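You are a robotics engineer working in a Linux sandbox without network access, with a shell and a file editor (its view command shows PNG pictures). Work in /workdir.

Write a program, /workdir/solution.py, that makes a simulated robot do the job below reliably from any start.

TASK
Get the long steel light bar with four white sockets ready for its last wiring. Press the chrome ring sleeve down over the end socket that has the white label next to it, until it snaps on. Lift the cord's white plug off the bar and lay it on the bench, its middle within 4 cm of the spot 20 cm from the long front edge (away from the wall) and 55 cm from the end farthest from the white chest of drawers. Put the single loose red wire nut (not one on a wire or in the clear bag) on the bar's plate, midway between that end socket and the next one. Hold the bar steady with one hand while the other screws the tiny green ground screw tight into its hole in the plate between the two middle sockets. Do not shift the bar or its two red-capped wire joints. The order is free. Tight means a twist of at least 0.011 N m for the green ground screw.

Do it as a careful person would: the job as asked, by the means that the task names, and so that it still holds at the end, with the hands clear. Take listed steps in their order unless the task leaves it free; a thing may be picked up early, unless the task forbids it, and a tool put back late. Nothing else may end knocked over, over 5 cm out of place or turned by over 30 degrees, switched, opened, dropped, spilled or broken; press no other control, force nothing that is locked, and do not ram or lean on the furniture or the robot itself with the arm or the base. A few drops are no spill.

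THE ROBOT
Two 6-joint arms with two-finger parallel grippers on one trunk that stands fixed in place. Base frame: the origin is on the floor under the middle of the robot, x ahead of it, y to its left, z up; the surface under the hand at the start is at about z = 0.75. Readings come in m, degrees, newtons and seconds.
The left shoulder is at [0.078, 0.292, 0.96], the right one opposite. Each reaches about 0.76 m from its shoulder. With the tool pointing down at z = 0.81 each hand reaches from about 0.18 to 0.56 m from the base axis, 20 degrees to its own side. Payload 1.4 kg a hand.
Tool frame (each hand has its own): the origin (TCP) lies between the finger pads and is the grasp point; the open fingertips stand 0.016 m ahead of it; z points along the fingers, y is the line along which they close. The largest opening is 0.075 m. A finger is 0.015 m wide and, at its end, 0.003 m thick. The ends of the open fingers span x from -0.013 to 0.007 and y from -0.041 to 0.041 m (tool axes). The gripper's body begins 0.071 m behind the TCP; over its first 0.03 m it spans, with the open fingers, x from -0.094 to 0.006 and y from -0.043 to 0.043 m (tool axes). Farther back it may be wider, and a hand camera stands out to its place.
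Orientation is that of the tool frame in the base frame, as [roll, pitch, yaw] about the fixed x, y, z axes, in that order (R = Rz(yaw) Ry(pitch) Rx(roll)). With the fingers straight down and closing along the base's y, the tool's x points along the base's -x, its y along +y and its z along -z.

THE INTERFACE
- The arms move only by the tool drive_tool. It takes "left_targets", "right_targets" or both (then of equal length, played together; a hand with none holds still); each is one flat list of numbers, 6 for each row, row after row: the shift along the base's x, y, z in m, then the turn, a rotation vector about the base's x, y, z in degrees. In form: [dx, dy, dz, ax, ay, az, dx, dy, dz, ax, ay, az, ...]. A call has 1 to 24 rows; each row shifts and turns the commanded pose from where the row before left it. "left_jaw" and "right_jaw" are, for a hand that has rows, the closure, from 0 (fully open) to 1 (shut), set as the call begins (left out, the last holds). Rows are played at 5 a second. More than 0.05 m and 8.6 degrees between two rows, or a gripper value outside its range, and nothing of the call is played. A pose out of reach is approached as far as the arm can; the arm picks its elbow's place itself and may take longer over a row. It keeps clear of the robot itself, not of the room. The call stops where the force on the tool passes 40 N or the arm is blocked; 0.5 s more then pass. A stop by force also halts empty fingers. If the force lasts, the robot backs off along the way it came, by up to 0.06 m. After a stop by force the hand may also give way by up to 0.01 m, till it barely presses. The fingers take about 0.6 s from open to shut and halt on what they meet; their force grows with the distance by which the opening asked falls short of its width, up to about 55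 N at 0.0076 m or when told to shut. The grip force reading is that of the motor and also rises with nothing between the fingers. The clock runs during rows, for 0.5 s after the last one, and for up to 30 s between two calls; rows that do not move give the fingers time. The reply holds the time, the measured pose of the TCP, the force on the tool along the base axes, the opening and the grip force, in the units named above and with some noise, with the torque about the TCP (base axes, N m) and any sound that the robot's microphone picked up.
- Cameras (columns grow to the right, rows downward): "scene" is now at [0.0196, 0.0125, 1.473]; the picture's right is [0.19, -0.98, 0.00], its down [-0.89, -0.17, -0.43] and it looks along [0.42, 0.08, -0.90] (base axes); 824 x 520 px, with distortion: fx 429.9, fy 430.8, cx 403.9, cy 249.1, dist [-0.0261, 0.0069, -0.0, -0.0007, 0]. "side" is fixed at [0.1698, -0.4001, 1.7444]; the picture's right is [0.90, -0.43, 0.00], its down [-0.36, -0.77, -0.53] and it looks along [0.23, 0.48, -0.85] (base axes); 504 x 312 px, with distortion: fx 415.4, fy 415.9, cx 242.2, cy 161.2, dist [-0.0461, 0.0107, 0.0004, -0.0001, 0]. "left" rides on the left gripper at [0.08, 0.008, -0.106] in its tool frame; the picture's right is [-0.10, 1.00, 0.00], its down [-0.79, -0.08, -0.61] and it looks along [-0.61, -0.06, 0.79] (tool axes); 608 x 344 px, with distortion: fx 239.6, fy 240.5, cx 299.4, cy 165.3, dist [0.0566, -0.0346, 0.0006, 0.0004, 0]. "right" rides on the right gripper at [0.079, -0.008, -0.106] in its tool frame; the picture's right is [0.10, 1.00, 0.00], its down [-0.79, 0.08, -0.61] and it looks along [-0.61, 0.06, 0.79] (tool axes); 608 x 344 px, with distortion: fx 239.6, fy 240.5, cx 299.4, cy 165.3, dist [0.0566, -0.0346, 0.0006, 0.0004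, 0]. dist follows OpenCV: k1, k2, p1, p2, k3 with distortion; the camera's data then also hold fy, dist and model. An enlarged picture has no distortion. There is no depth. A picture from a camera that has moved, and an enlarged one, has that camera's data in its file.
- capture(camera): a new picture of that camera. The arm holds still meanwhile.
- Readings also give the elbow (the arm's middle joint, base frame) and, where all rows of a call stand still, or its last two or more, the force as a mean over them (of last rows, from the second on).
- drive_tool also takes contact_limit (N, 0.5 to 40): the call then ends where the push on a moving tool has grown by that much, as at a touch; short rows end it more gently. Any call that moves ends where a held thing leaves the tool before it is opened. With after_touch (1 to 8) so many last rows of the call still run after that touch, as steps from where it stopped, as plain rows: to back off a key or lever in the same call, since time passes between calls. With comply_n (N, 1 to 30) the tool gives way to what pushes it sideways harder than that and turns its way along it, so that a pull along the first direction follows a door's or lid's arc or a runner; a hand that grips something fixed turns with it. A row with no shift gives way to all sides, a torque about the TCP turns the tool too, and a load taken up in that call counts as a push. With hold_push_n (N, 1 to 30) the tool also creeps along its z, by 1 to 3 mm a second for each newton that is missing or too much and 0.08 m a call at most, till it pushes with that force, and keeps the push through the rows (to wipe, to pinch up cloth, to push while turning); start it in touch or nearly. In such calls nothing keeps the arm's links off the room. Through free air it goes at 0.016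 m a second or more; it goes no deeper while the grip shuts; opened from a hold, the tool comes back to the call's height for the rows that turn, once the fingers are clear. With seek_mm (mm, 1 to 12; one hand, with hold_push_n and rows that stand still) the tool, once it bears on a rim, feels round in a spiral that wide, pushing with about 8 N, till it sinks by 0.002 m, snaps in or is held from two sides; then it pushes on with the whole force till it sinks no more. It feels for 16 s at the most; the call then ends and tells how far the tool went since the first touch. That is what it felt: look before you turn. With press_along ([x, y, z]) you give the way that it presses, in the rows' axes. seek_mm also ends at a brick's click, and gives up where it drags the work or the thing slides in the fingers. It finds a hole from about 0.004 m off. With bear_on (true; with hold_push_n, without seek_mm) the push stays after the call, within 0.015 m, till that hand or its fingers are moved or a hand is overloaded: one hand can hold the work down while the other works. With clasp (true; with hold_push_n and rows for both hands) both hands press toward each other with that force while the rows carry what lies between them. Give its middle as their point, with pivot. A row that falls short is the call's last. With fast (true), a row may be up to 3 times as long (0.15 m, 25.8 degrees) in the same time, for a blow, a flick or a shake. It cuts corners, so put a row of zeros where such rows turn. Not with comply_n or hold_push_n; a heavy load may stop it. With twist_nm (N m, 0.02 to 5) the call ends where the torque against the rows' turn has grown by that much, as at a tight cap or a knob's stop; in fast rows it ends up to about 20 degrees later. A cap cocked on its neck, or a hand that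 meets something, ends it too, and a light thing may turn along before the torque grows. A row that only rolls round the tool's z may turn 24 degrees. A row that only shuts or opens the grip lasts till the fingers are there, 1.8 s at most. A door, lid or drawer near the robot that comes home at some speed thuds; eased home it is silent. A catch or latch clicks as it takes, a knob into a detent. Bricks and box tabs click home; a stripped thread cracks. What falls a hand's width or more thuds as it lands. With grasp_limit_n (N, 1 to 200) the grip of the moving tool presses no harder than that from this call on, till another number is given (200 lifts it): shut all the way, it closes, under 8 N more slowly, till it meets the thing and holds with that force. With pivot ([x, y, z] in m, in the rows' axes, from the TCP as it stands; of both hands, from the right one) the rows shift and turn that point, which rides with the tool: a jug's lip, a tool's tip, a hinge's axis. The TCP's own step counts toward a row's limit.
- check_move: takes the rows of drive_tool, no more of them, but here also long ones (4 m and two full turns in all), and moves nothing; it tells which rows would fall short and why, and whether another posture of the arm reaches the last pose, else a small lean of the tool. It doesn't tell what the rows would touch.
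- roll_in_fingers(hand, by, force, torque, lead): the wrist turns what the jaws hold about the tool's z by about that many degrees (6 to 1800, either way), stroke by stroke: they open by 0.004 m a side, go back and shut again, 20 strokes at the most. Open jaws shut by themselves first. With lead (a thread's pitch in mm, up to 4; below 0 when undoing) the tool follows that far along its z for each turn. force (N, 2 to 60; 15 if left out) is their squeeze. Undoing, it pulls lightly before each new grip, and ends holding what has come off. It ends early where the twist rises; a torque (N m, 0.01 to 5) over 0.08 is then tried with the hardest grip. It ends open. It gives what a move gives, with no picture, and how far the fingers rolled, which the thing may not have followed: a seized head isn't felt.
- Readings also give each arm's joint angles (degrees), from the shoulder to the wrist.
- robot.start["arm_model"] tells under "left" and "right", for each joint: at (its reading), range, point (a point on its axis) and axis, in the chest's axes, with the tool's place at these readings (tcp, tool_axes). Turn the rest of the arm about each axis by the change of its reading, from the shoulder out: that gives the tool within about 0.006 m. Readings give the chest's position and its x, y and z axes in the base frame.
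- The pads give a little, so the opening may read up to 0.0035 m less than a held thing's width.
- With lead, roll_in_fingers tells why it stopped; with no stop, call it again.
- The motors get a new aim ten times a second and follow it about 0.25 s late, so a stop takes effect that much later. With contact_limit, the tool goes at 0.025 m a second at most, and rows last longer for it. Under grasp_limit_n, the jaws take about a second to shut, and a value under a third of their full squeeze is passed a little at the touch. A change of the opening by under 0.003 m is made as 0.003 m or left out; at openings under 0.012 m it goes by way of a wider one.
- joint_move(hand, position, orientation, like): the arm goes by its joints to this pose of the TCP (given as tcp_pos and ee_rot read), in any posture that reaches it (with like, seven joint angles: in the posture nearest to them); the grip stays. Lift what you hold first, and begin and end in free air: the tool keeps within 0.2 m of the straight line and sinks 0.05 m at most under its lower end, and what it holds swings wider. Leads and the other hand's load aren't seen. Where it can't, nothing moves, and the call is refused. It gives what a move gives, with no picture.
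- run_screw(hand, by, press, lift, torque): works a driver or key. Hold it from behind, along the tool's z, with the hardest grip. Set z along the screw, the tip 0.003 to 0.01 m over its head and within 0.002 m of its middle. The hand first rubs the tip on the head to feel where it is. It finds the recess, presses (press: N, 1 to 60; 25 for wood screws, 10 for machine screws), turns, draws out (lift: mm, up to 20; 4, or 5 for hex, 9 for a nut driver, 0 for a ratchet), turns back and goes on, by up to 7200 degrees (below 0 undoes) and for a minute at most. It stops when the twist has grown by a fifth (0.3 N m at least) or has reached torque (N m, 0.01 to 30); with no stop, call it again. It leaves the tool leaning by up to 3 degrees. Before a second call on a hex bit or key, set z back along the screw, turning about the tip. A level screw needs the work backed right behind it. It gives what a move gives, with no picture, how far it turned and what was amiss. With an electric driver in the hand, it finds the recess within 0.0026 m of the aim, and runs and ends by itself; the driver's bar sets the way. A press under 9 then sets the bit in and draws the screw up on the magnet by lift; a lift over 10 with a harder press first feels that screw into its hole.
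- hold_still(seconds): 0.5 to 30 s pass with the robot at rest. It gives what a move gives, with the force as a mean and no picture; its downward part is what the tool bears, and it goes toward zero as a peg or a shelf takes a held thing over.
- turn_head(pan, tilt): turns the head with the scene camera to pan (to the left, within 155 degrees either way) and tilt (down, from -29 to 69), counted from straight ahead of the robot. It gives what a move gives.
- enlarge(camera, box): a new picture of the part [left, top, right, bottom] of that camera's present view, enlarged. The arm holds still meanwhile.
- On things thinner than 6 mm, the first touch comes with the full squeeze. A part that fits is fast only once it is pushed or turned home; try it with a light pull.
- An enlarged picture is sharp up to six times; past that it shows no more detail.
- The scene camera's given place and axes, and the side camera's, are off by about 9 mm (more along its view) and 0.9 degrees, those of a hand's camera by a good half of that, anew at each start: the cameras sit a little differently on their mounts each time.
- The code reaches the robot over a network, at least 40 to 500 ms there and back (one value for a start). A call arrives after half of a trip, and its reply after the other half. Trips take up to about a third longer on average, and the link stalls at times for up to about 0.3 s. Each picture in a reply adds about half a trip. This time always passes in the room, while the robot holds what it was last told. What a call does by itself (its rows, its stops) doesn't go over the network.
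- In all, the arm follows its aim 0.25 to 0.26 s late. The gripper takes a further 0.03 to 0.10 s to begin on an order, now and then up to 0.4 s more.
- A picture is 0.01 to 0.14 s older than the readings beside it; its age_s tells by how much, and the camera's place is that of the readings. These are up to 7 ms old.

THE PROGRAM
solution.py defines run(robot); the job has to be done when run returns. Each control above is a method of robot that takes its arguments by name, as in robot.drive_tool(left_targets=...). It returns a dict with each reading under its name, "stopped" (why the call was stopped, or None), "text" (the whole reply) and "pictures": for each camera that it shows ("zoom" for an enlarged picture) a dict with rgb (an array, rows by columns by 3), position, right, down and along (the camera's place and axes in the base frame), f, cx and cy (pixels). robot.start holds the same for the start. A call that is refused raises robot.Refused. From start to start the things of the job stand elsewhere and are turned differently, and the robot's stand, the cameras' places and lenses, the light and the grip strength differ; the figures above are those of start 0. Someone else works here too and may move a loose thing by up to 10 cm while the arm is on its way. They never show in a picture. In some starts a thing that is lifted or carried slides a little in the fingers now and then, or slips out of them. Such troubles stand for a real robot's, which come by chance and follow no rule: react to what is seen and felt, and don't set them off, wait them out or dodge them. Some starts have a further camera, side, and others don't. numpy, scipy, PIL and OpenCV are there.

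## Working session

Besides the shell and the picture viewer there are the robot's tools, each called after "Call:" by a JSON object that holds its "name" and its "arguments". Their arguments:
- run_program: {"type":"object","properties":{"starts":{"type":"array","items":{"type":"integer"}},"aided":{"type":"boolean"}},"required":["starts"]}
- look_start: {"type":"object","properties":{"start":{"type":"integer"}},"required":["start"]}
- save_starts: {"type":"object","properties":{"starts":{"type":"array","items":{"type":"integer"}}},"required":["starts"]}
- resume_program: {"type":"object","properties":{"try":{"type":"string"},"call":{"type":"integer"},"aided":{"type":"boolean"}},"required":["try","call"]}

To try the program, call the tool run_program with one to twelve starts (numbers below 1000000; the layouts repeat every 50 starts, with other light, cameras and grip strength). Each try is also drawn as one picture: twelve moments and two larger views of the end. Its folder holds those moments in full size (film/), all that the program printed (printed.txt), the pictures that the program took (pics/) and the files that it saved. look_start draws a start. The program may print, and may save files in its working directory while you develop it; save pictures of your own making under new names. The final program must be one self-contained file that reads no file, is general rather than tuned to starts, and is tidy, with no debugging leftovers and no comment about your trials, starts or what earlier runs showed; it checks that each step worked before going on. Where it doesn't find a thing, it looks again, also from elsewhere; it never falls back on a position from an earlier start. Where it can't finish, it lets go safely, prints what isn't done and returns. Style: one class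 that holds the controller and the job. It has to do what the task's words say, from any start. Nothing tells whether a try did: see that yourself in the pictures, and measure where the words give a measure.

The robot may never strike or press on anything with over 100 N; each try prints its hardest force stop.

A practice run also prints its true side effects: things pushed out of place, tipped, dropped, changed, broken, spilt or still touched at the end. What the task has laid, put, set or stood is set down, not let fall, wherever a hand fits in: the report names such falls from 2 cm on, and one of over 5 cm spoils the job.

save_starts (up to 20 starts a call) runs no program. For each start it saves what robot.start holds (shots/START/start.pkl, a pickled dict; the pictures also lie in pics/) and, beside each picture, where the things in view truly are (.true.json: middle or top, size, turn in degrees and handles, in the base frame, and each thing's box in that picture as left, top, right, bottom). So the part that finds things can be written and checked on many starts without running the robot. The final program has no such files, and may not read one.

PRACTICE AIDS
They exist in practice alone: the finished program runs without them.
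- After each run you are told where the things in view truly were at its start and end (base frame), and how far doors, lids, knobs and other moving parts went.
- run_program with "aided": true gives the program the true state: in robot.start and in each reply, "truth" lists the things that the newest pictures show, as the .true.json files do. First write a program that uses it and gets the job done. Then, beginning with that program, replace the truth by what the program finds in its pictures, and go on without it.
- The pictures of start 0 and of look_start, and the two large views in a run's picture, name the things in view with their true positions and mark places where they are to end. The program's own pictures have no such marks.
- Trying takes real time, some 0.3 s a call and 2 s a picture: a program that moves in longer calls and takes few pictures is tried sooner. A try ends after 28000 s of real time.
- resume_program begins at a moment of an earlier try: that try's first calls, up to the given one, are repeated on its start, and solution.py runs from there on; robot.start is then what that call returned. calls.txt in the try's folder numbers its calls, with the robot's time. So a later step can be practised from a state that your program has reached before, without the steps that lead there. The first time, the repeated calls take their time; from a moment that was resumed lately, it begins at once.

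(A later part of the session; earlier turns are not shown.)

```bash
cd /workdir && sed -n 420,900p job.py
```

```text
def ring_response(view, grid, radii):
    """How well level circles of these radii round each grid point follow the picture's edges."""
    step = grid[0, 1, 0] - grid[0, 0, 0]
    pixels = project(view, grid)
    flat = Record(rgb=sample(view.rgb, pixels, cv2.INTER_CUBIC), hidden=~visible(view, pixels))
    directions = doubled(gradients(flat), 0.15)
    half = int(max(radii) / step) + 3
    offsets = np.dstack(np.meshgrid(*[np.arange(-half, half + 1.0)] * 2))
    band = sum(np.exp(-0.5 * (np.linalg.norm(offsets, axis=2) - radius / step) ** 2) for radius in radii)
    kernel = (doubled(offsets) * (band / band.sum())[..., None]).astype(np.float32)
    return sum(cv2.filter2D(directions[..., k], -1, kernel[..., k]) for k in range(2))


def fit_bar(view, poses, shift, random, count):
    """The bar's best fit near these poses, either way round; its distance is less sure than its direction."""
    sight = poses[0][:3, 3] - view.pose[:3, 3]
    spread = np.diag([shift, shift, shift, 0.015, 0.015, 3 * shift])
    spread[:3, :3] += 2.5 * shift * np.outer(sight, sight) / (sight @ sight)
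    poses = [pose @ rigid(turn=about_z(way)) for pose in poses for way in (0, 180)]
    return best_fit(view, bar_outline, poses, spread, random, count, 1)


def find_bar(view, random):
    """The bar's pose from four rings in a row; its label and holes tell which way round it lies."""
    step = 2 * MM
    grid = level_grid((0.5, 0), (0.4, 0.7), step, BENCH + SOCKET_TOP)
    rings = cv2.dilate(np.clip(ring_response(view, grid, [16 * MM]), 0, 0.5), np.ones((3, 3)))
    guesses = []
    for yaw, scale in product(np.arange(0, 180, 1.0), (0.975, 1, 1.025)):
        total = sum(cv2.warpAffine(rings, np.c_[np.eye(2), -x / step * level(yaw)[:2]], rings.shape[::-1])
                    for x in scale * SOCKETS)
        guesses.append((total.max(), yaw, grid[np.unravel_index(total.argmax(), total.shape)]))
    poses = []
    for _, yaw, middle in sorted(guesses, key=lambda guess: -guess[0]):
        pose = rigid(middle - SOCKET_TOP * UP, about_z(yaw))
        if all(size(difference(pose, other) * [1, 1, 1, 0, 0, 0.3]) > 0.04 for other in poses):
            poses.append(pose)
    best = fit_bar(view, poses[:3], 4 * MM, random, 2000).pose
    return fit_bar(view, [best @ rigid([2 * x, 0, 0]) for x in (0, *SOCKETS[1:3])], 4 * MM, random, 3000).pose


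def blobs(mask):
    """The connected parts of a mask, the largest first, each as an array of its pixels."""
    count, labels = cv2.connectedComponents(mask.astype(np.uint8))
    areas = np.bincount(labels.ravel())
    order = sorted(range(1, count), key=lambda k: -areas[k])[:40]
    return [np.argwhere(labels == k)[:, ::-1].astype(float) for k in order]


def tint(view, colour):
    """How far each pixel leans to red, yellow or green, beyond the picture's own cast."""
    r, g, b = np.moveaxis(cv2.GaussianBlur(view.rgb.astype(np.float32), (0, 0), 0.7 + view.f / 2000), 2, 0)
    more, less = {"red": (r, g), "yellow": (g, b), "green": (g, r)}[colour]
    lead = (more - less) / (more + less + 10)
    return (lead - np.median(lead)) * ~view.hidden


def flattened(view, image, grid):
    """The image as it falls on a level grid; zero where the camera doesn't see."""
    pixels = project(view, grid)
    return sample(image, pixels) * visible(view, pixels)


def peaks(score, count, apart):
    """The indices of the highest points of a map that lie some way apart."""
    tops = np.argwhere(score >= cv2.dilate(score, np.ones((2 * apart + 1,) * 2)))
    return [tuple(top) for top in tops[np.argsort(-score[tuple(tops.T)])[:count]]]


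def best_fit(view, outline_of, poses, spread, random, count, slack):
    """Fits a thing's outline from each of these poses and gives the fit that matches most."""
    best = None
    for pose in poses:
        result = fit(view, outline_of(pose, view), pose[:3, 3], spread, random, count, slack)
        if best is None or result.matched > best.matched:
            best, best.pose = result, result.motion @ pose
    return best


def find_sleeve(view, near, reach, random):
    """The sleeve's pose on the bench, or None."""
    grid = level_grid(near, (reach + 0.04,) * 2, 1.5 * MM, BENCH + SLEEVE_HEIGHT)
    rings = ring_response(view, grid, [SLEEVE_RADIUS - 0.4 * MM])
    poses = [rigid(grid[top] - SLEEVE_HEIGHT * UP) for top in peaks(rings, 3, 10)]
    best = best_fit(view, sleeve_outline, poses, np.diag([2, 2, 2, 10, 10, 0]) * MM, random, 2000, 1.5)
    return best.pose if best.matched > 70 and best.share > 0.44 else None


def find_plug(view, near, reach, random):
    """The pose of the plug, found by its two brass prongs, or None."""
    yellow = tint(view, "yellow")
    grid = level_grid(near, (reach + 0.03,) * 2, MM, BENCH + PLUG_MIDDLE + 1.5 * MM)
    flat = flattened(view, np.clip(yellow, -0.02, 0.15), grid).astype(np.float32)
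    offsets, yaws, scores = np.dstack(np.meshgrid(*[np.arange(-26.0, 27)] * 2)), np.arange(0, 360, 10), []
    for yaw in yaws:
        x, y = np.moveaxis(offsets @ about_z(yaw)[:2, :2], 2, 0)
        strips = [np.exp(-((y - at) / 1.5) ** 2) * (abs(x - 18) < 7) for at in (-6.35, 6.35, 0)]
        one, other, gap, body = (cv2.filter2D(flat, -1, strip / strip.sum())
                                 for strip in strips + [(abs(x + 2) < 8) & (abs(y) < 9)])
        scores.append(np.minimum(one, other) - 0.5 * gap - 0.5 * abs(body))
    scores = np.array(scores)
    poses = []
    for top in peaks(scores.max(0), 3, 8):
        yaw, middle = yaws[scores[(slice(None), *top)].argmax()], grid[top] - 1.5 * MM * UP
        poses += [rigid(middle, about_z(yaw)), rigid(middle + 35 * MM * level(yaw), about_z(yaw + 180))]
    view.tint = 10 * yellow
    best = best_fit(view, plug_outline, poses, np.diag([3, 3, 1, 40, 40, 130]) * MM, random, 3000, 1.5)
    del view.tint
    return best.pose if scores.max() > 0.015 and best.matched > 45 and best.share > 0.4 else None


def find_cord(view, bar, along):
    """The point where the white cord passes this place along the bar, in front of the sockets, or None."""
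    x, y = np.meshgrid(np.arange(-12, 13) * MM, np.arange(-55, -8, 0.5) * MM)
    bright, best = np.log(view.rgb.astype(np.float32).mean(2) + 4), (0.08, None)
    for slope in np.arange(-0.4, 0.41, 0.05):
        pixels = project(view, put(bar, np.dstack([along + x, y + slope * x, np.full_like(x, 4.5 * MM)])))
        across = np.median(sample(bright, pixels), axis=1)
        ridge = np.minimum(across[7:-15], across[15:-7]) - np.maximum(across[:-22], across[22:])
        ridge = np.convolve(ridge, np.ones(3) / 3, "same") * visible(view, pixels)[11:-11].all(1)
        if ridge.max() > best[0]:
            best = ridge.max(), put(bar, [along, y[11 + ridge.argmax(), 0], PLATE])
    return best[1]


def strongest_line(score, grid, headings):
    """The level line along which a map's score adds up highest: its normal, its offset and that sum."""
    lines = []
    for normal in map(level, headings):
        offsets = (grid @ normal).ravel()
        bins = ((offsets - offsets.min()) / (3 * MM)).astype(int)
        sums = np.convolve(np.bincount(bins, score.ravel()), [1, 2, 1], "same")
        lines.append((normal, offsets.min() + (sums.argmax() + 0.5) * 3 * MM, sums.max() / 4))
    return max(lines, key=lambda line: line[2])


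def find_spot(views):
    """The plug's spot, from the white band along the bench's front and from its left end, or None."""
    def brighter(grid, *shifts):
        """By how much the views show each grid point brighter than all its neighbours at these shifts."""
        total = 0
        for view in views:
            grey = view.rgb.astype(np.float32).mean(2) + 4
            here, *beside = (flattened(view, grey, grid + shift) for shift in (0, *shifts))
            lead = np.log(np.maximum(here, 1) / np.maximum(np.max(beside, 0), 1))
            total = total + np.clip(lead - 0.1, 0, 0.4) * np.all(beside, 0)
        return total

    grid, ahead, left = level_grid((0.15, 0), (0.15, 1.2), 3 * MM, BENCH), level(0), level(90)
    inward, front, band = strongest_line(brighter(grid, 16 * MM * ahead, -16 * MM * ahead), grid, np.arange(-8, 8, 0.2))
    grid = level_grid((front + 0.5, 0.75), (0.22, 0.25), 3 * MM, BENCH)
    leftward, end, step = strongest_line(brighter(grid - 4 * MM * left, 8 * MM * left), grid, [heading(inward) + 90])
    if band < 45 or step < 12:
        return None
    return (front - 6 * MM + SPOT_FROM_FRONT) * inward + (end - SPOT_FROM_LEFT_END) * leftward + BENCH * UP


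def find_nuts(view, favour):
    """The red things of a wire nut's size and shape, the likeliest first; an upright fit gets this head start."""
    red, found = tint(view, "red"), []
    for patch in blobs(red > 0.2):
        left, top = np.maximum(patch.min(0).astype(int) - 20, 0)
        mask = np.zeros((np.ptp(patch, axis=0).astype(int) + 41)[::-1], np.uint8)
        cv2.fillConvexPoly(mask, cv2.convexHull((patch - [left, top]).astype(np.int32)), 1)
        aim = np.argwhere(mask).mean(0)[::-1] + [left, top]
        lying = [about_z(yaw) @ spin([0, np.radians(95), 0]) for yaw in range(0, 360, 15)]
        options = []
        for turn, z in [(np.eye(3), NUT_HEIGHT / 2)] + [(turn, NUT_RADIUS - MM) for turn in lying]:
            pose = rigid(on_level(view, aim, BENCH + z), turn)
            moments = cv2.moments(nut_hull(pose, view))
            shift = aim - np.array([moments["m10"], moments["m01"]]) / max(moments["m00"], 1e-6)
            pose = rigid(on_level(view, aim + shift, BENCH + z), turn)
            model = cv2.fillConvexPoly(0 * mask, (16 * (nut_hull(pose, view) - [left, top])).astype(np.int32), 1, 8, 4)
            options.append(Record(pose=pose, share=(model & mask).sum() / (model | mask).sum()))
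        found.append(max(options, key=lambda option: option.share + favour * upright(option.pose)))
    return sorted((nut for nut in found if nut.share > 0.5), key=lambda nut: -nut.share)


def find_screw(view, near, reach, _):
    """The rough pose of the top of the green screw, from the greenest speck of its size, or None."""
    green, best = tint(view, "green"), (0, None)
    for patch in blobs((green > 0.08) & (tint(view, "yellow") > -0.01)):
        place = on_level(view, patch.mean(0), BENCH + 4.5 * MM)
        across = np.sqrt(len(patch)) * size(place - view.pose[:3, 3]) / view.f
        strength = sample(green, patch[None]).max()
        if 3 * MM < across < 13 * MM and size((place - near)[:2]) < reach and strength > best[0]:
            best = strength, rigid(place + 1.5 * MM * UP)
    return best[1]


def fit_screw(view, near, turns, wobble, random):
    """The pose of the screw's top in a close picture, or None. It is turned about like one of these turns."""
    green = tint(view, "green")
    marks = np.argwhere((green > max(0.03, 0.3 * np.percentile(green, 99.5))) & ~view.hidden)[:, ::-1]
    if len(marks) < 30:
        return None
    view.tint = 30 * green
    ray = rays(view, np.median(marks, 0))
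    ray /= size(ray)
    middle = view.pose[:3, 3] + ray * (size(near - view.pose[:3, 3]) + MM)
    spread = np.diag([0.8 * MM, 0.8 * MM, 0.8 * MM, wobble, wobble, 0.2])
    spread[:3, :3] += 1.5 * MM * np.outer(ray, ray)
    poses = [rigid(middle - turn @ SCREW_HEAD, turn) for turn in turns]
    best = best_fit(view, screw_outline, poses, spread, random, max(800, 12000 // len(poses)), 1.3)
    if len(poses) > 3:
        best = best_fit(view, screw_outline, [best.pose], spread, random, 3000, 1.3)
    return best.pose if best.share > 0.33 and best.matched > 28 else None


def pad_corner(view, guess, inward):
    """The pixel of a dark fingertip's inner corner in front of a plain, bright ground, or None."""
    grey = cv2.resize(view.rgb.astype(np.float32).mean(2), None, fx=3, fy=3, interpolation=cv2.INTER_CUBIC)
    column, row = np.meshgrid(np.arange(grey.shape[1]), np.arange(grey.shape[0]))
    window = (np.abs(column - 3 * guess[0]) < 0.33 * view.f) & (np.abs(row - 3 * guess[1]) < 0.33 * view.f)
    dark, bright = np.percentile(grey[window], [1, 60])
    _, labels = cv2.connectedComponents(((grey < (dark + bright) / 2) & window).astype(np.uint8))
    foot = labels[row[window].max()]
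    if bright < dark + 40 or not foot.any():
        return None
    finger = labels == np.bincount(foot[foot > 0]).argmax()
    corner = np.argmax(np.where(finger, 0.8 * inward * column - row, -np.inf))
    x, y = column.flat[corner], row.flat[corner]
    ground = (np.hypot(column - x, row - y) < 0.09 * view.f) & (row < y - 0.02 * view.f)
    if not ground.any() or grey[ground].min() < dark + 0.7 * (bright - dark):
        return None
    return (np.array([x, y]) + 0.5) / 3 - 0.5


def gripper_hulls(width):
    """Corner points of the two fingers and of the gripper's body."""
    finger = np.array([(6, 0, 16), (-8, 0, 16), (6, 4, 16), (-8, 4, 16), (-39, 0, -21), (-59, 0, -47),
                       (6, 9, -15), (6, 18, -32), (6, 24, -64), (6, 0, -64), (-59, 24, -64)]) * MM
    body = np.array([(x, y, z) for x in (-94, 6) for y in (-43, 43) for z in (-68, -80)]) * MM
    return [(finger + [0, width / 2, 0]) * [1, side, 1] for side in (-1, 1)] + [body]


class Job:
    def __init__(self, robot):
        self.robot = robot
        self.now = dict(robot.start)
        self.random = np.random.default_rng(0)
        self.left, self.right = self.model_arm("left"), self.model_arm("right")
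        self.bar = self.overview = self.head = self.gaze = self.spot = None
        self.other_nuts = []
        self.plate_error = 0.0
        self.name_things()

    def name_things(self):
        """The loose things, each with the hand that takes it, its finder and its last known pose."""
        self.plug = Record(name="plug", arm=self.left, find=find_plug, zoom=2, pose=None)
        self.screw = Record(name="ground screw", arm=self.left, find=find_screw, zoom=2.5, pose=None)
        self.sleeve = Record(name="sleeve", arm=self.right, find=find_sleeve, zoom=2, pose=None)
        self.nut = Record(name="wire nut", arm=self.right, find=self.find_nut, zoom=2, pose=None)

    # ------------------------------------------------------------ the arms

    def model_arm(self, name):
        """An arm's kinematics and camera mount. Its errors are six joint offsets and a shift."""
        model = self.now["arm_model"][name]
        chest = rigid(self.now["chest position"], np.transpose(self.now["chest axes"]))
        axes = np.array(model["axis"])[JOINTS] @ chest[:3, :3].T
        home = chest @ rigid(model["tcp"], np.transpose(model["tool_axes"]))
        home[:3, :3] = Rotation.from_matrix(home[:3, :3]).as_matrix()
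        whole = make_view(self.now["pictures"][name])
        lens = np.linalg.inv(home) @ whole.pose
        zero = np.radians(model["at"])[JOINTS]
        return Record(name=name, points=put(chest, model["point"])[JOINTS], zero=zero, home=home,
                      axes=axes / np.linalg.norm(axes, axis=1, keepdims=True),
                      limits=np.radians(model["range"])[JOINTS], lens=lens, mount=lens, reading=home,
                      errors=np.zeros(9), seen_at=zero, whole=whole, holds=0.0, calibrated=False,
                      doubt=np.diag(np.r_[np.radians([1.2, 0.8, 0.8, 0.8, 0.8, 3.5]), [0.012, 0.012, 0.008]] ** 2))

    def call(self, control, **arguments):
        reply = getattr(self.robot, control)(**arguments)
        self.now.update(reply)
        for arm in (self.left, self.right):
            if arm.name + "_tcp_pos" in reply:
                turn = Rotation.from_euler("xyz", reply[arm.name + "_ee_rot"], degrees=True).as_matrix()
                arm.reading = rigid(reply[arm.name + "_tcp_pos"], turn)
        return reply

    def read(self, arm, what):
        return np.array(self.now[f"{arm.name}_{what}"])

    def angles(self, arm):
        """The joint angles as they truly stand."""
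        return inverse(arm, arm.reading, np.radians(self.read(arm, "joint angles"))[JOINTS])[0] + arm.errors[:6]

    def pose(self, arm):
        """The tool's true pose."""
        return rigid(arm.errors[6:]) @ forward(arm, self.angles(arm))[0]

    def tip(self, arm):
        return tip_of(self.pose(arm))

    def solve(self, arm, goal):
        """The true joint angles for a true pose, and by how much they miss it."""
        goal = rigid(-arm.errors[6:]) @ goal
        bearing = heading(goal[:3, 3] - arm.points[0])
        roll, sense = np.clip(wrap(heading(-goal[:3, 0]) - bearing), -110, 110), arm.axes[0, 2]
        return inverse(arm, goal, np.radians([sense * bearing, 45, 90, 45, 90, -sense * roll]))

    def reachable(self, arm, goal):
        """Whether the pose is in reach with the elbow well bent; a straight arm reads its friction as a large force."""
        angles, miss = self.solve(arm, goal)
        read = angles - arm.errors[:6]
        room = np.degrees(np.minimum(read - arm.limits[:, 0], arm.limits[:, 1] - read))
        return miss < 1e-4 and room.min() > 2 and np.degrees(read[2]) > 35

    def as_read(self, arm, goal):
        """What the readings say when the tool truly stands at the goal."""
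        angles, _ = self.solve(arm, goal)
        return (forward(arm, angles - arm.errors[:6])[0] @ np.linalg.inv(forward(arm, angles)[0])
                @ rigid(-arm.errors[6:]) @ goal)

    def in_reach(self, arm, pose, height=0.0, least=0):
        """The pose raised by a height and leant about its fingertips, away from the shoulder, till it is in reach."""
        pose = rigid(height * UP) @ pose
        axis = np.cross(level(self.bearing(arm, tip_of(pose))), UP)
        for lean in np.radians(np.arange(least, 45)):
            goal = motion(np.r_[0, 0, 0, lean * axis], tip_of(pose)) @ pose
            if self.reachable(arm, goal):
                return goal
        raise Failed(f"the {arm.name} hand can't reach {np.round(tip_of(pose), 2)}")

    def least_lean(self, arm, places):
        """The least lean toward the camera's side with which all these fingertip places and yaws are in reach."""
        for lean in range(40):
            if all(self.reachable(arm, tool_at(tip, yaw, lean)) for tip, yaw in places):
                return lean + 1
        raise Failed(f"the {arm.name} hand can't reach {np.round(places[0][0], 2)}")

    def bearing(self, arm, point):
        return heading(point - arm.points[0])

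    def play(self, arm, rows, width=None, **options):
        """Plays rows of shifts and turns (m and radians), up to the first stop."""
        rows = np.reshape(rows, (-1, 6)) * [1, 1, 1, *[np.degrees(1)] * 3]
        if width is not None:
            options[arm.name + "_jaw"] = float(np.clip(1 - width / OPEN, 0, 1))
        for first in range(0, len(rows), 24):
            options[arm.name + "_targets"] = rows[first:first + 24].ravel().tolist()
            reply = self.call("drive_tool", **options)
            if reply["stopped"]:
                break
        if arm.holds and reply["stopped"]:
            self.call("hold_still", seconds=1)
        if self.read(arm, "width") < 0.55 * arm.holds:
            arm.holds = 0.0
            raise Slipped(f"the {arm.name} hand has lost its hold")
        return reply

    def move(self, arm, *goals, step=0.025, rest=1, **options):
        """Moves in straight lines through true poses."""
        rows, last = [], arm.reading
        for goal in goals:
            aim = self.as_read(arm, goal)
            way = difference(aim, last)
            count = int(np.ceil(max(size(way[:3]) / step, size(way[3:]) / min(0.12, 6 * step), 1)))
            rows, last = rows + [way / count] * count, aim
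        return self.play(arm, rows + [STILL] * rest, **options)

    def settle(self, arm, goal, aside=1.0 * MM, height=1.0 * MM, tries=14):
        """Creeps up on a pose against the joints' friction; tells whether the fingertips got there."""
        for left in range(tries, -1, -1):
            miss, turn = tip_of(goal) - self.tip(arm), difference(goal, self.pose(arm))[3:]
            turn = turn * (size(turn) > np.radians(1.5))
            if size(miss[:2]) < aside and abs(miss[2]) < height and not turn.any():
                return True
            count = int(np.clip(size(miss) / (2 * MM), 3, 10))
            if left and self.play(arm, [0.6 * np.r_[miss, turn] / count] * count + [STILL])["stopped"]:
                raise Failed(f"the {arm.name} hand is held up")
        return False

    def swing(self, arm, goal, **options):
        """Goes through free air by the joints, so that every pose on the way is in reach."""
        start, end = self.angles(arm), self.solve(arm, goal)[0]
        count = int(np.abs(end - start).max() / np.radians(4)) + 1
        poses = [forward(arm, start + (end - start) * k / count - arm.errors[:6])[0] for k in range(count + 1)]
        rows = []
        for before, after in zip(poses, poses[1:]):
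            way = difference(after, before)
            parts = int(max(size(way[:3]) / 0.04, size(way[3:]) / 0.14)) + 1
            rows += [way / parts] * parts
        return self.play(arm, rows + [STILL], **options)

    def overhead(self, arm, pose):
        """A pose near this one that clears all on the bench and keeps the wrist away from the lamp at its back."""
        tip = tip_of(pose)
        if self.bar is not None:
            tip = tip - max(0, self.on_bar(tip)[1] + 0.04) * level(self.bearing(arm, tip))
        lean = np.degrees(np.arcsin(pose[:3, 2] @ level(self.bearing(arm, tip))))
        least = np.clip(max(150 * (size((tip - arm.points[0])[:2]) - 0.36), lean), 0, 25)
        return self.in_reach(arm, tool_at(tip, yaw_of(pose)), max(0, CLEAR - tip[2]), least)

    def rise(self, arm, by):
        """Steers the fingertips straight up, out of touch."""
        start = self.tip(arm)
        for _ in range(16):
            way = self.tip(arm) - start
            if way[2] > by:
                return
            self.play(arm, [np.r_[np.clip(-0.5 * way[:2], -2 * MM, 2 * MM), 4 * MM, 0, 0, 0] / 4] * 4 + [STILL])
        raise Failed(f"the {arm.name} hand doesn't come free")

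    def withdraw(self, arm, height=0.062):
        """Takes the fingertips up to about this height over the bench, drawing the wrist back on the way."""
        if self.tip(arm)[2] < BENCH + min(0.035, height - 0.012):
            self.rise(arm, 5 * MM)
        start = self.pose(arm)
        rise = BENCH + height - tip_of(start)[2]
        for _ in range(3):
            if self.tip(arm)[2] < BENCH + height - 0.008:
                self.move(arm, self.in_reach(arm, start, rise, 120 * rise), step=0.008)

    def travel(self, arm, goal, width=None):
        """Takes the hand up, across and down to the goal."""
        if size((tip_of(goal) - self.tip(arm))[:2]) > 0.02 or abs(wrap(yaw_of(goal) - yaw_of(self.pose(arm)))) > 35:
            self.withdraw(arm)
            if self.tip(arm)[2] < CLEAR - 0.015:
                self.swing(arm, self.overhead(arm, self.pose(arm)))
            if tip_of(goal)[2] < CLEAR - 0.015:
                above = self.overhead(arm, goal)
                self.swing(arm, above, width=width)
                if self.under_lamp(tip_of(goal)):
                    self.swing(arm, self.in_reach(arm, above, -0.045))
        self.swing(arm, goal, width=width)

    def park(self, arm, ahead=0.3, aside=0.44):
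        """Takes a hand up and to its own side, out of the head's view of the work."""
        tip = np.array([ahead, aside * np.sign(arm.points[0, 1]), BENCH + 0.2])
        if size(tip - self.tip(arm)) > 0.04:
            self.travel(arm, self.in_reach(arm, tool_at(tip, self.bearing(arm, tip))))

    def nudge(self, arm, height):
        """Shifts the hand's aim slowly up or down; the joints' friction swallows the first few millimetres."""
        count = int(np.clip(abs(height) / (0.7 * MM), 4, 10))
        self.play(arm, [np.r_[height / count * UP, 0, 0, 0]] * count + [STILL] * 2)

    def lower(self, arm, point, target, pace, tolerance):
        """Steers a point that rides with the tool slowly down to the target or to a touch; gives its miss then."""
        miss = put(self.pose(arm), point) - target
        slack, mark, sank = 12 * MM, miss[2], True
        for _ in range(50):
            if miss[2] < pace / 2 or slack < 0 or self.read(arm, "ft_force")[2] > 6:
                break
            free = miss[2] > 2.5 * MM
            steer = np.clip(-0.5 * miss[:2], -2 * MM, 2 * MM) * (free or sank)
            down = np.clip(0.35 * miss[2], pace, 3 * MM) * (not free or size(miss[:2]) < tolerance + 0.15 * miss[2])
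            if self.play(arm, [np.r_[steer, -down, 0, 0, 0] / 4] * 4 + [STILL])["stopped"]:
                break
            before, miss = miss, put(self.pose(arm), point) - target
            sank, slack = miss[2] < before[2] - 0.2 * MM, slack - down
            if miss[2] < mark - 0.7 * MM:
                slack, mark = 7 * MM + pace, miss[2]
        return miss

    def touch_down(self, arm):
        """Lowers the hand till it rests on something; gives its pose at the touch."""
        poses = [self.pose(arm)]
        for _ in range(10):
            self.nudge(arm, -5 * MM)
            poses.append(self.pose(arm))
            if len(poses) > 2 and tip_of(poses[-3])[2] - tip_of(poses[-1])[2] < 1.3 * MM:
                self.nudge(arm, 5 * MM)
                return poses[-3]
        raise Failed(f"the {arm.name} hand finds nothing to rest on")

    def grip(self, arm, force, narrowest, widest):
        """Shuts the fingers on something of about the expected width."""
        self.play(arm, [STILL] * 7, 0, grasp_limit_n=force)
        width = float(self.read(arm, "width"))
        if not narrowest < width < widest:
            raise Slipped(f"the {arm.name} hand's grip has missed")
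        arm.holds = width

    def release(self, arm, width):
        arm.holds = 0.0
        self.play(arm, [STILL] * 4, min(width, OPEN))

    def let_go(self, arm):
```

```bash
cd /workdir && sed -n 900,1250p job.py
```

```text
    def let_go(self, arm):
        """Sets down whatever the hand holds, opens it a little and draws it back."""
        with suppress(Failed):
            if arm.holds and self.tip(arm)[2] > BENCH + 0.015:
                depth = self.tip(arm)[2] - BENCH - 3 * MM
                self.move(arm, rigid(-depth * UP) @ self.pose(arm), step=0.004, contact_limit=5)
        self.release(arm, float(self.read(arm, "width")) + (0.014 if arm.holds else 0.004))
        with suppress(Failed):
            self.withdraw(arm)

    # ------------------------------------------------------------ the cameras

    def look(self, arm, at=None, zoom=1.0):
        """A picture from a hand, enlarged round a point if one is given."""
        if at is None:
            view = make_view(self.call("capture", camera=arm.name)["pictures"][arm.name])
        else:
            whole = arm.whole
            whole.pose = self.pose(arm) @ arm.mount
            view = self.enlarged(arm.name, whole, at, zoom)
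        view.pose = self.pose(arm) @ arm.mount
        hidden = np.zeros(view.hidden.shape, np.uint8)
        for hull in gripper_hulls(float(self.read(arm, "width"))):
            corners = cv2.convexHull(project(view, put(self.pose(arm), hull)).astype(np.int32))
            cv2.fillConvexPoly(hidden, corners, 1)
        view.hidden = cv2.dilate(hidden, np.ones((5, 5))) > 0
        return view

    def enlarged(self, camera, whole, at, zoom):
        frame = np.array(whole.rgb.shape[1::-1])
        corner = np.clip(project(whole, at) - frame / zoom / 2, 0, frame - frame / zoom)
        box = np.r_[corner, corner + frame / zoom].round().astype(int).tolist()
        return make_view(self.call("enlarge", camera=camera, box=box)["pictures"]["zoom"])

    def plain_ground_poses(self, arm):
        """Some unlike poses over the bar from which the fingertips show against bright bench, the best first."""
        grey = self.overview.rgb.astype(np.float32).mean(2)
        patch = np.array([(x, y) for x in range(-20, 21, 2) for y in range(-20, 21, 2)])
        eye, options, chosen = Record(**vars(arm.whole)), [], []
        for x, lean, swivel in product(np.arange(-0.2, 0.26, 0.025), (15, 22, 29, 36), (1, 0.5, 0)):
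            tip = put(self.bar, [x, 0, 0.11])
            bearing = self.bearing(arm, tip)
            pose = tool_at(tip - 0.02 * level(bearing), swivel * bearing, lean, bearing)
            eye.pose = pose @ arm.mount
            ground = on_level(eye, project(eye, put(pose, PAD_CORNERS))[:, None] + patch, BENCH)
            shade = sample(grey, project(self.overview, ground))
            merit = shade.min() / (shade.mean() + 20) - 0.002 * abs(bearing) - 0.003 * lean
            options.append(Record(pose=pose, merit=merit, ground=ground.mean(1), beyond=rigid(0.015 * level(bearing))))
        for option in sorted(options, key=lambda option: -option.merit):
            unlike = all(size(option.ground - other.ground) > 0.025 for other in chosen)
            if len(chosen) < 8 and unlike and self.reachable(arm, option.beyond @ option.pose):
                chosen.append(option)
        return [option.pose for option in chosen]

    def calibrate(self, arm):
        """Finds where the camera truly sits from the open fingers' corners, and then where the hand is."""
        sights = [None, None]
        for pose in self.plain_ground_poses(arm):
            self.travel(arm, pose, OPEN)
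            view = self.look(arm, put(self.pose(arm), PAD_CORNERS.mean(0)), 2.6)
            view.pose = arm.lens
            for k, guess in enumerate(project(view, PAD_CORNERS)):
                pixel = pad_corner(view, guess, 1 - 2 * k)
                if pixel is not None:
                    sights[k] = rays(view, pixel) / size(rays(view, pixel))
            if any(sight is None for sight in sights):
                continue
            normal = np.cross(*sights) / size(np.cross(*sights))
            turn = spin(np.cross(normal, normal * [1, 0, 1]))
            across = [np.eye(3) - np.outer(turn @ sight, turn @ sight) for sight in sights]
            place = np.linalg.solve(sum(across), sum(a @ corner for a, corner in zip(across, PAD_CORNERS)))
            if abs(normal[1]) < 0.04 and size(place - arm.lens[:3, 3]) < 0.035:
                arm.mount = rigid(place, turn @ arm.lens[:3, :3])
                arm.calibrated = self.locate(arm).located
                if arm.calibrated:
                    return
        raise Failed(f"the {arm.name} hand's camera can't be calibrated")

    def locate(self, arm, view=None):
        """Learns the arm's errors from how the bar lies in the hand's picture; gives the picture."""
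        view = view or self.look(arm)
        angles, pose = self.angles(arm), self.pose(arm)
        travel = np.abs(angles - arm.errors[:6] - arm.seen_at)
        drift = np.r_[np.radians(0.1) + 0.012 * travel, np.full(3, 0.3 * MM + 0.002 * travel[:4].max())]
        doubt = arm.doubt + np.diag(drift ** 2)
        jacobian = np.c_[forward(arm, angles)[1], np.eye(6, 3)]
        spread = np.linalg.cholesky(jacobian @ doubt @ jacobian.T)
        outline = bar_outline(self.bar, view)
        for wider, count in ((1, 40000 if size(spread[:3]) > 0.012 else 6000), (2, 60000)):
            result = fit(view, outline, pose[:3, 3], wider * spread, self.random, count)
            if result.matched >= 50 and result.share > 0.42:
                break
        else:
            view.located = False
            return view
        truly = np.linalg.inv(result.motion) @ pose
        gain = doubt @ jacobian.T @ np.linalg.inv(jacobian @ doubt @ jacobian.T)
        for _ in range(3):
            arm.errors = arm.errors + gain @ difference(truly, self.pose(arm))
        arm.doubt = np.linalg.inv(np.linalg.inv(doubt) + 0.2 * jacobian.T @ result.information @ jacobian)
        arm.seen_at = self.angles(arm) - arm.errors[:6]
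        view.pose, view.located = self.pose(arm) @ arm.mount, True
        return view

    def head_view(self, at, zoom):
        """A picture from the head as it looks at the work, enlarged round a point and set right by the bar."""
        view = self.enlarged("scene", self.head, at, zoom)
        view.pose = self.head.pose
        for wider in (1, 4) if self.bar is not None else ():
            spread = wider * np.diag([3, 3, 0, 0, 0, 8]) * MM
            best = best_fit(view, bar_outline, [self.bar], spread, self.random, 4000 * wider, 1)
            if best.matched > 100 and best.share > 0.5:
                if size(best.twist[:3]) > 8 * MM:  # More than the head's play: the bar itself has been moved.
                    self.bar = best.pose
                view.pose = self.bar @ np.linalg.inv(best.pose) @ view.pose
                break
        return view

    def turn_head(self, pan, tilt):
        self.call("turn_head", pan=pan, tilt=tilt)
        return make_view(self.call("capture", camera="scene")["pictures"]["scene"])

    # ------------------------------------------------------------ finding things

    def find_the_bar(self):
        """Finds the bar, which from then on is the frame for the head's camera and both hands."""
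        for pan, tilt, aside in ((0, 62, 0.44), (0, 52, 0.5), (20, 58, 0.5), (-20, 58, 0.5)):
            for arm in (self.left, self.right):
                self.park(arm, aside=aside)
            self.gaze, self.head = dict(pan=pan, tilt=tilt), self.turn_head(pan, tilt)
            rough = find_bar(self.head, self.random)
            self.overview = self.head_view(rough[:3, 3], 2.2)
            best = fit_bar(self.overview, [rough], 2.5 * MM, self.random, 8000)
            if best.matched > 300 and best.share > 0.55:
                self.bar = rigid([*best.pose[:2, 3], BENCH], about_z(heading(best.pose[:3, 0])))
                self.head.pose = self.overview.pose = self.bar @ np.linalg.inv(best.pose) @ self.overview.pose
                return True
        raise Failed("the light bar isn't to be seen")

    def find_the_spot(self):
        """Measures the plug's spot from the bench's edges, which show to either side of the robot."""
        views, spread = [self.head], np.diag([12, 12, 8, 15, 15, 15]) * MM
        for arm, pan in ((self.left, 50), (self.right, -50)):
            for ahead in (0.3, 0.46):  # Bent, the arm hides the bench's front; stretched, its end.
                self.park(arm, ahead)
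                view = self.turn_head(pan, 54)
                best = best_fit(view, bar_outline, [self.bar], spread, self.random, 30000, 1)
                if best.matched > 120:
                    view.pose = self.bar @ np.linalg.inv(best.pose) @ view.pose
                    views.append(view)
        self.call("turn_head", **self.gaze)
        self.spot = find_spot(views)
        if self.spot is None:
            raise Failed("the bench's edges aren't to be seen")

    def find_nut(self, view, near, reach, _):
        """The pose of the loose wire nut, or None. Those on wires and in the bag lie in pairs."""
        favour = 0.04
        if reach < 0.05:
            favour = 0.2 if upright(self.nut.pose) else -0.2
        nuts = find_nuts(view, favour)

        def merit(nut):
            paired = any(0 < size(nut.pose[:3, 3] - other.pose[:3, 3]) < 0.035 for other in nuts)
            return nut.share + 0.2 * upright(nut.pose) - 0.3 * paired

        free = [nut for nut in nuts if size(nut.pose[:3, 3] - near) < reach
                and size((nut.pose[:3, 3] - self.right.points[0])[:2]) < 0.66
                and all(size(nut.pose[:3, 3] - other) > 0.014 for other in self.other_nuts)]
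        loose = max(free, key=merit, default=None)
        if loose is None or not self.other_nuts and merit(loose) < 0.8:
            return None
        self.other_nuts = self.other_nuts or [nut.pose[:3, 3] for nut in nuts if nut is not loose]
        return loose.pose

    def seek(self, thing):
        """Looks for a thing with the head and then, from several sides, with its hand."""
        arm, known = thing.arm, thing.pose is not None
        near = (thing.pose if known else self.bar)[:3, 3]
        self.park(arm)
        for zoom, reach in ((4, 0.14), (2.2, 0.4), (1.4, 0.55))[0 if known else 1:]:
            found = thing.find(self.head_view(near, zoom), near, reach, self.random)
            if found is not None:
                thing.pose = found
                return
        for aside in (0, -0.1, 0.1):
            bearing = self.bearing(arm, near) + 200 * aside
            tip = near + aside * level(bearing + 90) - 0.05 * level(bearing)
            self.travel(arm, self.overhead(arm, tool_at(tip, self.bearing(arm, tip))), OPEN)
            found = thing.find(self.locate(arm), near, 0.25, self.random)
            if found is not None:
                thing.pose = found
                return
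        raise Failed(f"the {thing.name} isn't to be seen")

    def close_in(self, thing, grasp, width, heights):
        """Brings the open fingers down to the last of these heights over their grasp, following the thing."""
        arm = thing.arm
        for _ in range(6):
            self.travel(arm, self.in_reach(arm, grasp(thing.pose), heights[0]), width)
            for height in heights[1:]:
                self.locate(arm)
                place = thing.pose[:3, 3]
                seen = thing.find(self.look(arm, place, thing.zoom), place, 0.04, self.random)
                if seen is None:
                    self.seek(thing)
                    break
                thing.pose = seen
                if size((seen[:3, 3] - place)[:2]) > 0.012:
                    break
                goal = self.in_reach(arm, grasp(seen), height)
                if size(difference(goal, self.pose(arm))[:3]) > 0.03:
                    self.move(arm, rigid(4 * MM * UP) @ goal, step=0.01)
                self.settle(arm, goal, 1.2 * MM, 1.5 * MM + 0.1 * height)
            else:
                return
        raise Failed(f"the hand can't get at the {thing.name}")

    def on_bar(self, point):
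        return put(np.linalg.inv(self.bar), point)

    def under_lamp(self, point):
        """Whether the point lies behind the bar, where the wrist has to stay low."""
        return self.on_bar(point)[1] > 0.06

    # ------------------------------------------------------------ the plug

    def draw_through(self, along):
        """Draws the plug by its cord along the plate, from this place to beyond the leads that arch over it."""
        arm, yaw = self.left, heading(self.bar[:3, 0])
        grip_at = -38 * MM if along > 0.05 else min(along - 0.145, -0.135)
        cord = put(self.bar, [grip_at, -0.033, PLATE])
        self.travel(arm, self.in_reach(arm, tool_at(cord, yaw), 0.06), 0.02)
        for height in (0.028, 0.012, 1.5 * MM):
            self.locate(arm)
            seen = find_cord(self.look(arm, cord, 2.5), self.bar, grip_at)
            if seen is None and height > 0.02:
                raise Slipped("the cord isn't to be seen on the plate")
            cord = cord if seen is None else seen
            self.settle(arm, self.in_reach(arm, tool_at(cord, yaw), height), 1.3 * MM, 1.5 * MM + 0.1 * height)
        self.grip(arm, 20, 2.5 * MM, 9 * MM)
        end = grip_at - (along - PAST_THE_LEADS) - 5 * MM
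        for x, z in ((grip_at - 4 * MM, 0.015), (grip_at - 0.025, 0.016), (end, 0.016), (end, 0.005)):
            if x >= end:
                goal = self.in_reach(arm, tool_at(put(self.bar, [x, -0.038, z]), yaw))
                if self.move(arm, goal, step=0.006)["stopped"]:
                    raise Failed("the plug is caught")
        self.release(arm, 0.02)

    def carry_plug(self):
        """Lifts the plug, carries it low over the cord and lays it on its spot."""
        arm = self.left

        def grasp(plug):
            yaw = heading(plug[:3, 0])
            yaw += 180 * (abs(wrap(yaw - self.bearing(arm, plug[:3, 3]))) > 105)
            away = self.on_bar(plug[:3, 3])[1] > -0.06
            return tool_at(plug[:3, 3] - 3.5 * MM * UP, yaw, 5 * away, yaw + 90)

        self.close_in(self.plug, grasp, 0.032, (0.06, 0.02, 0))
        self.grip(arm, 25, 0.017, 0.028)
        start, middle = self.pose(arm), self.plug.pose[:3, 3]
        turn = np.radians(wrap(self.bearing(arm, self.spot) - 80 - yaw_of(start)))
        way = self.spot + PLUG_MIDDLE * UP - middle
        for share, height in ((0, 0.032), (0.1, 0.032), (0.5, 0.032), (1, 0.025), (1, 0.004)):
            goal = motion(np.r_[share * way, 0, 0, share * turn], middle) @ start
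            self.move(arm, self.in_reach(arm, goal, height), step=0.008)
        self.locate(arm)
        self.lower(arm, TIP * UP, tip_of(goal) - MM * UP, 2 * MM, 5 * MM)
        self.release(arm, 0.042)
        self.plug.pose = rigid(self.spot + PLUG_MIDDLE * UP)

    def lay_plug(self):
        """One round of work on the plug; tells whether it was found lying on its spot."""
        if self.spot is None:
            self.find_the_spot()
        self.ready(self.left)
        if self.plug.pose is None:
            self.seek(self.plug)  # The wide look is too coarse to tell which way round the plug lies.
        self.seek(self.plug)
        middle = self.plug.pose[:3, 3]
        if size((middle - self.spot)[:2]) < 0.022:
            return True
        along, across, _ = self.on_bar(middle)
        if along > PAST_THE_LEADS + 0.014 and abs(across) < 0.06:
            self.draw_through(along)
            self.plug.pose = self.bar @ rigid([PAST_THE_LEADS, -0.02, PLUG_MIDDLE], about_z(45))
        else:
            self.carry_plug()
        return False

    # ------------------------------------------------------------ the ground screw

    def hold_bar(self):
        """Takes the bar's front flange in the right hand."""
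        arm = self.right
        grasp = tool_at(put(self.bar, FLANGE), heading(self.bar[:3, 0]))
        self.travel(arm, self.in_reach(arm, grasp, 0.07), 0.016)
        self.locate(arm)
        self.move(arm, self.in_reach(arm, grasp, 0.024), step=0.01)
        for height in (0.011, 0.003):
            self.locate(arm)
            self.settle(arm, self.in_reach(arm, grasp, height), MM, 1.5 * MM)
        self.grip(arm, 25, 0.5 * MM, 5 * MM)

    def measure_screw(self, guess, normal=None, tilts=(0,)):
        """The pose of the screw's top, or None. It lies at one of these tilts from the guess.

        With a normal, it is taken to lie on that plane through the guess.
        """
        view = self.look(self.left, guess[:3, 3], 8)
        turns = [guess[:3, :3] @ about_z(yaw) @ spin([0, np.radians(tilt), 0])
                 for tilt in tilts for yaw in range(0, 360 if tilt % 180 else 60, 20)]
        top, eye = fit_screw(view, guess[:3, 3], turns, 0.1 if any(tilts) else 0.015, self.random), view.pose[:3, 3]
        if top is not None and normal is not None:
            top[:3, 3] = eye + (top[:3, 3] - eye) * ((guess[:3, 3] - eye) @ normal) / ((top[:3, 3] - eye) @ normal)
        return top

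    def pinch_pose(self, place, yaw, point=PINCH, lean=SCREW_LEAN):
        """The left hand's pose for the screw, with a point that rides with it at this place."""
        pose = self.in_reach(self.left, tool_at(place, yaw, lean))
        return rigid(place - put(pose, point)) @ pose

    def measure_head(self, normal=None):
        """Looks at the screw as it rests between the open fingers; gives the place for the pinch."""
        top = self.measure_screw(self.screw.pose, normal)
        if top is None:
            raise Slipped("the screw isn't between the fingers")
        self.screw.pose[:3, 3] = top[:3, 3]
        return np.r_[put(top, SCREW_HEAD)[:2], top[2, 3] - screw_height(self.screw.pose) + SCREW_JUT * upright(top)]

    def screw_in_hand(self, held, normal):
        """The pose of the screw's top in the tool's frame, given that it has moved on a plane if at all."""
        pose = self.pose(self.left)
        top = self.measure_screw(pose @ held, normal, (0, 20))
        held = held if top is None else np.linalg.inv(pose) @ top
        return rigid(put(held, SCREW_HEAD) * [0, -1, 0]) @ held

    def approach_screw(self):
        """Brings the open fingers just over the screw, to close on two flats of its head or across it if it lies."""
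        def grasp(screw):
            return self.pinch_pose(screw[:3, 3] - (SCREW_HEIGHT - SCREW_JUT) * UP, yaw, lean=lean)

        self.seek(self.screw)
        along, across, _ = self.on_bar(self.screw.pose[:3, 3])
        if 0.012 < along < 0.075 and -0.1 < across < 0.02:
            raise Failed("the screw lies under the leads")
        yaw, lean = self.bearing(self.left, self.screw.pose[:3, 3]), SCREW_LEAN
        if abs(across) < 0.06:
            yaw = heading(self.bar[:3, 0]) + np.mean(STROKE)
        height = 0.03 if self.under_lamp(self.screw.pose[:3, 3]) else 0.04
```

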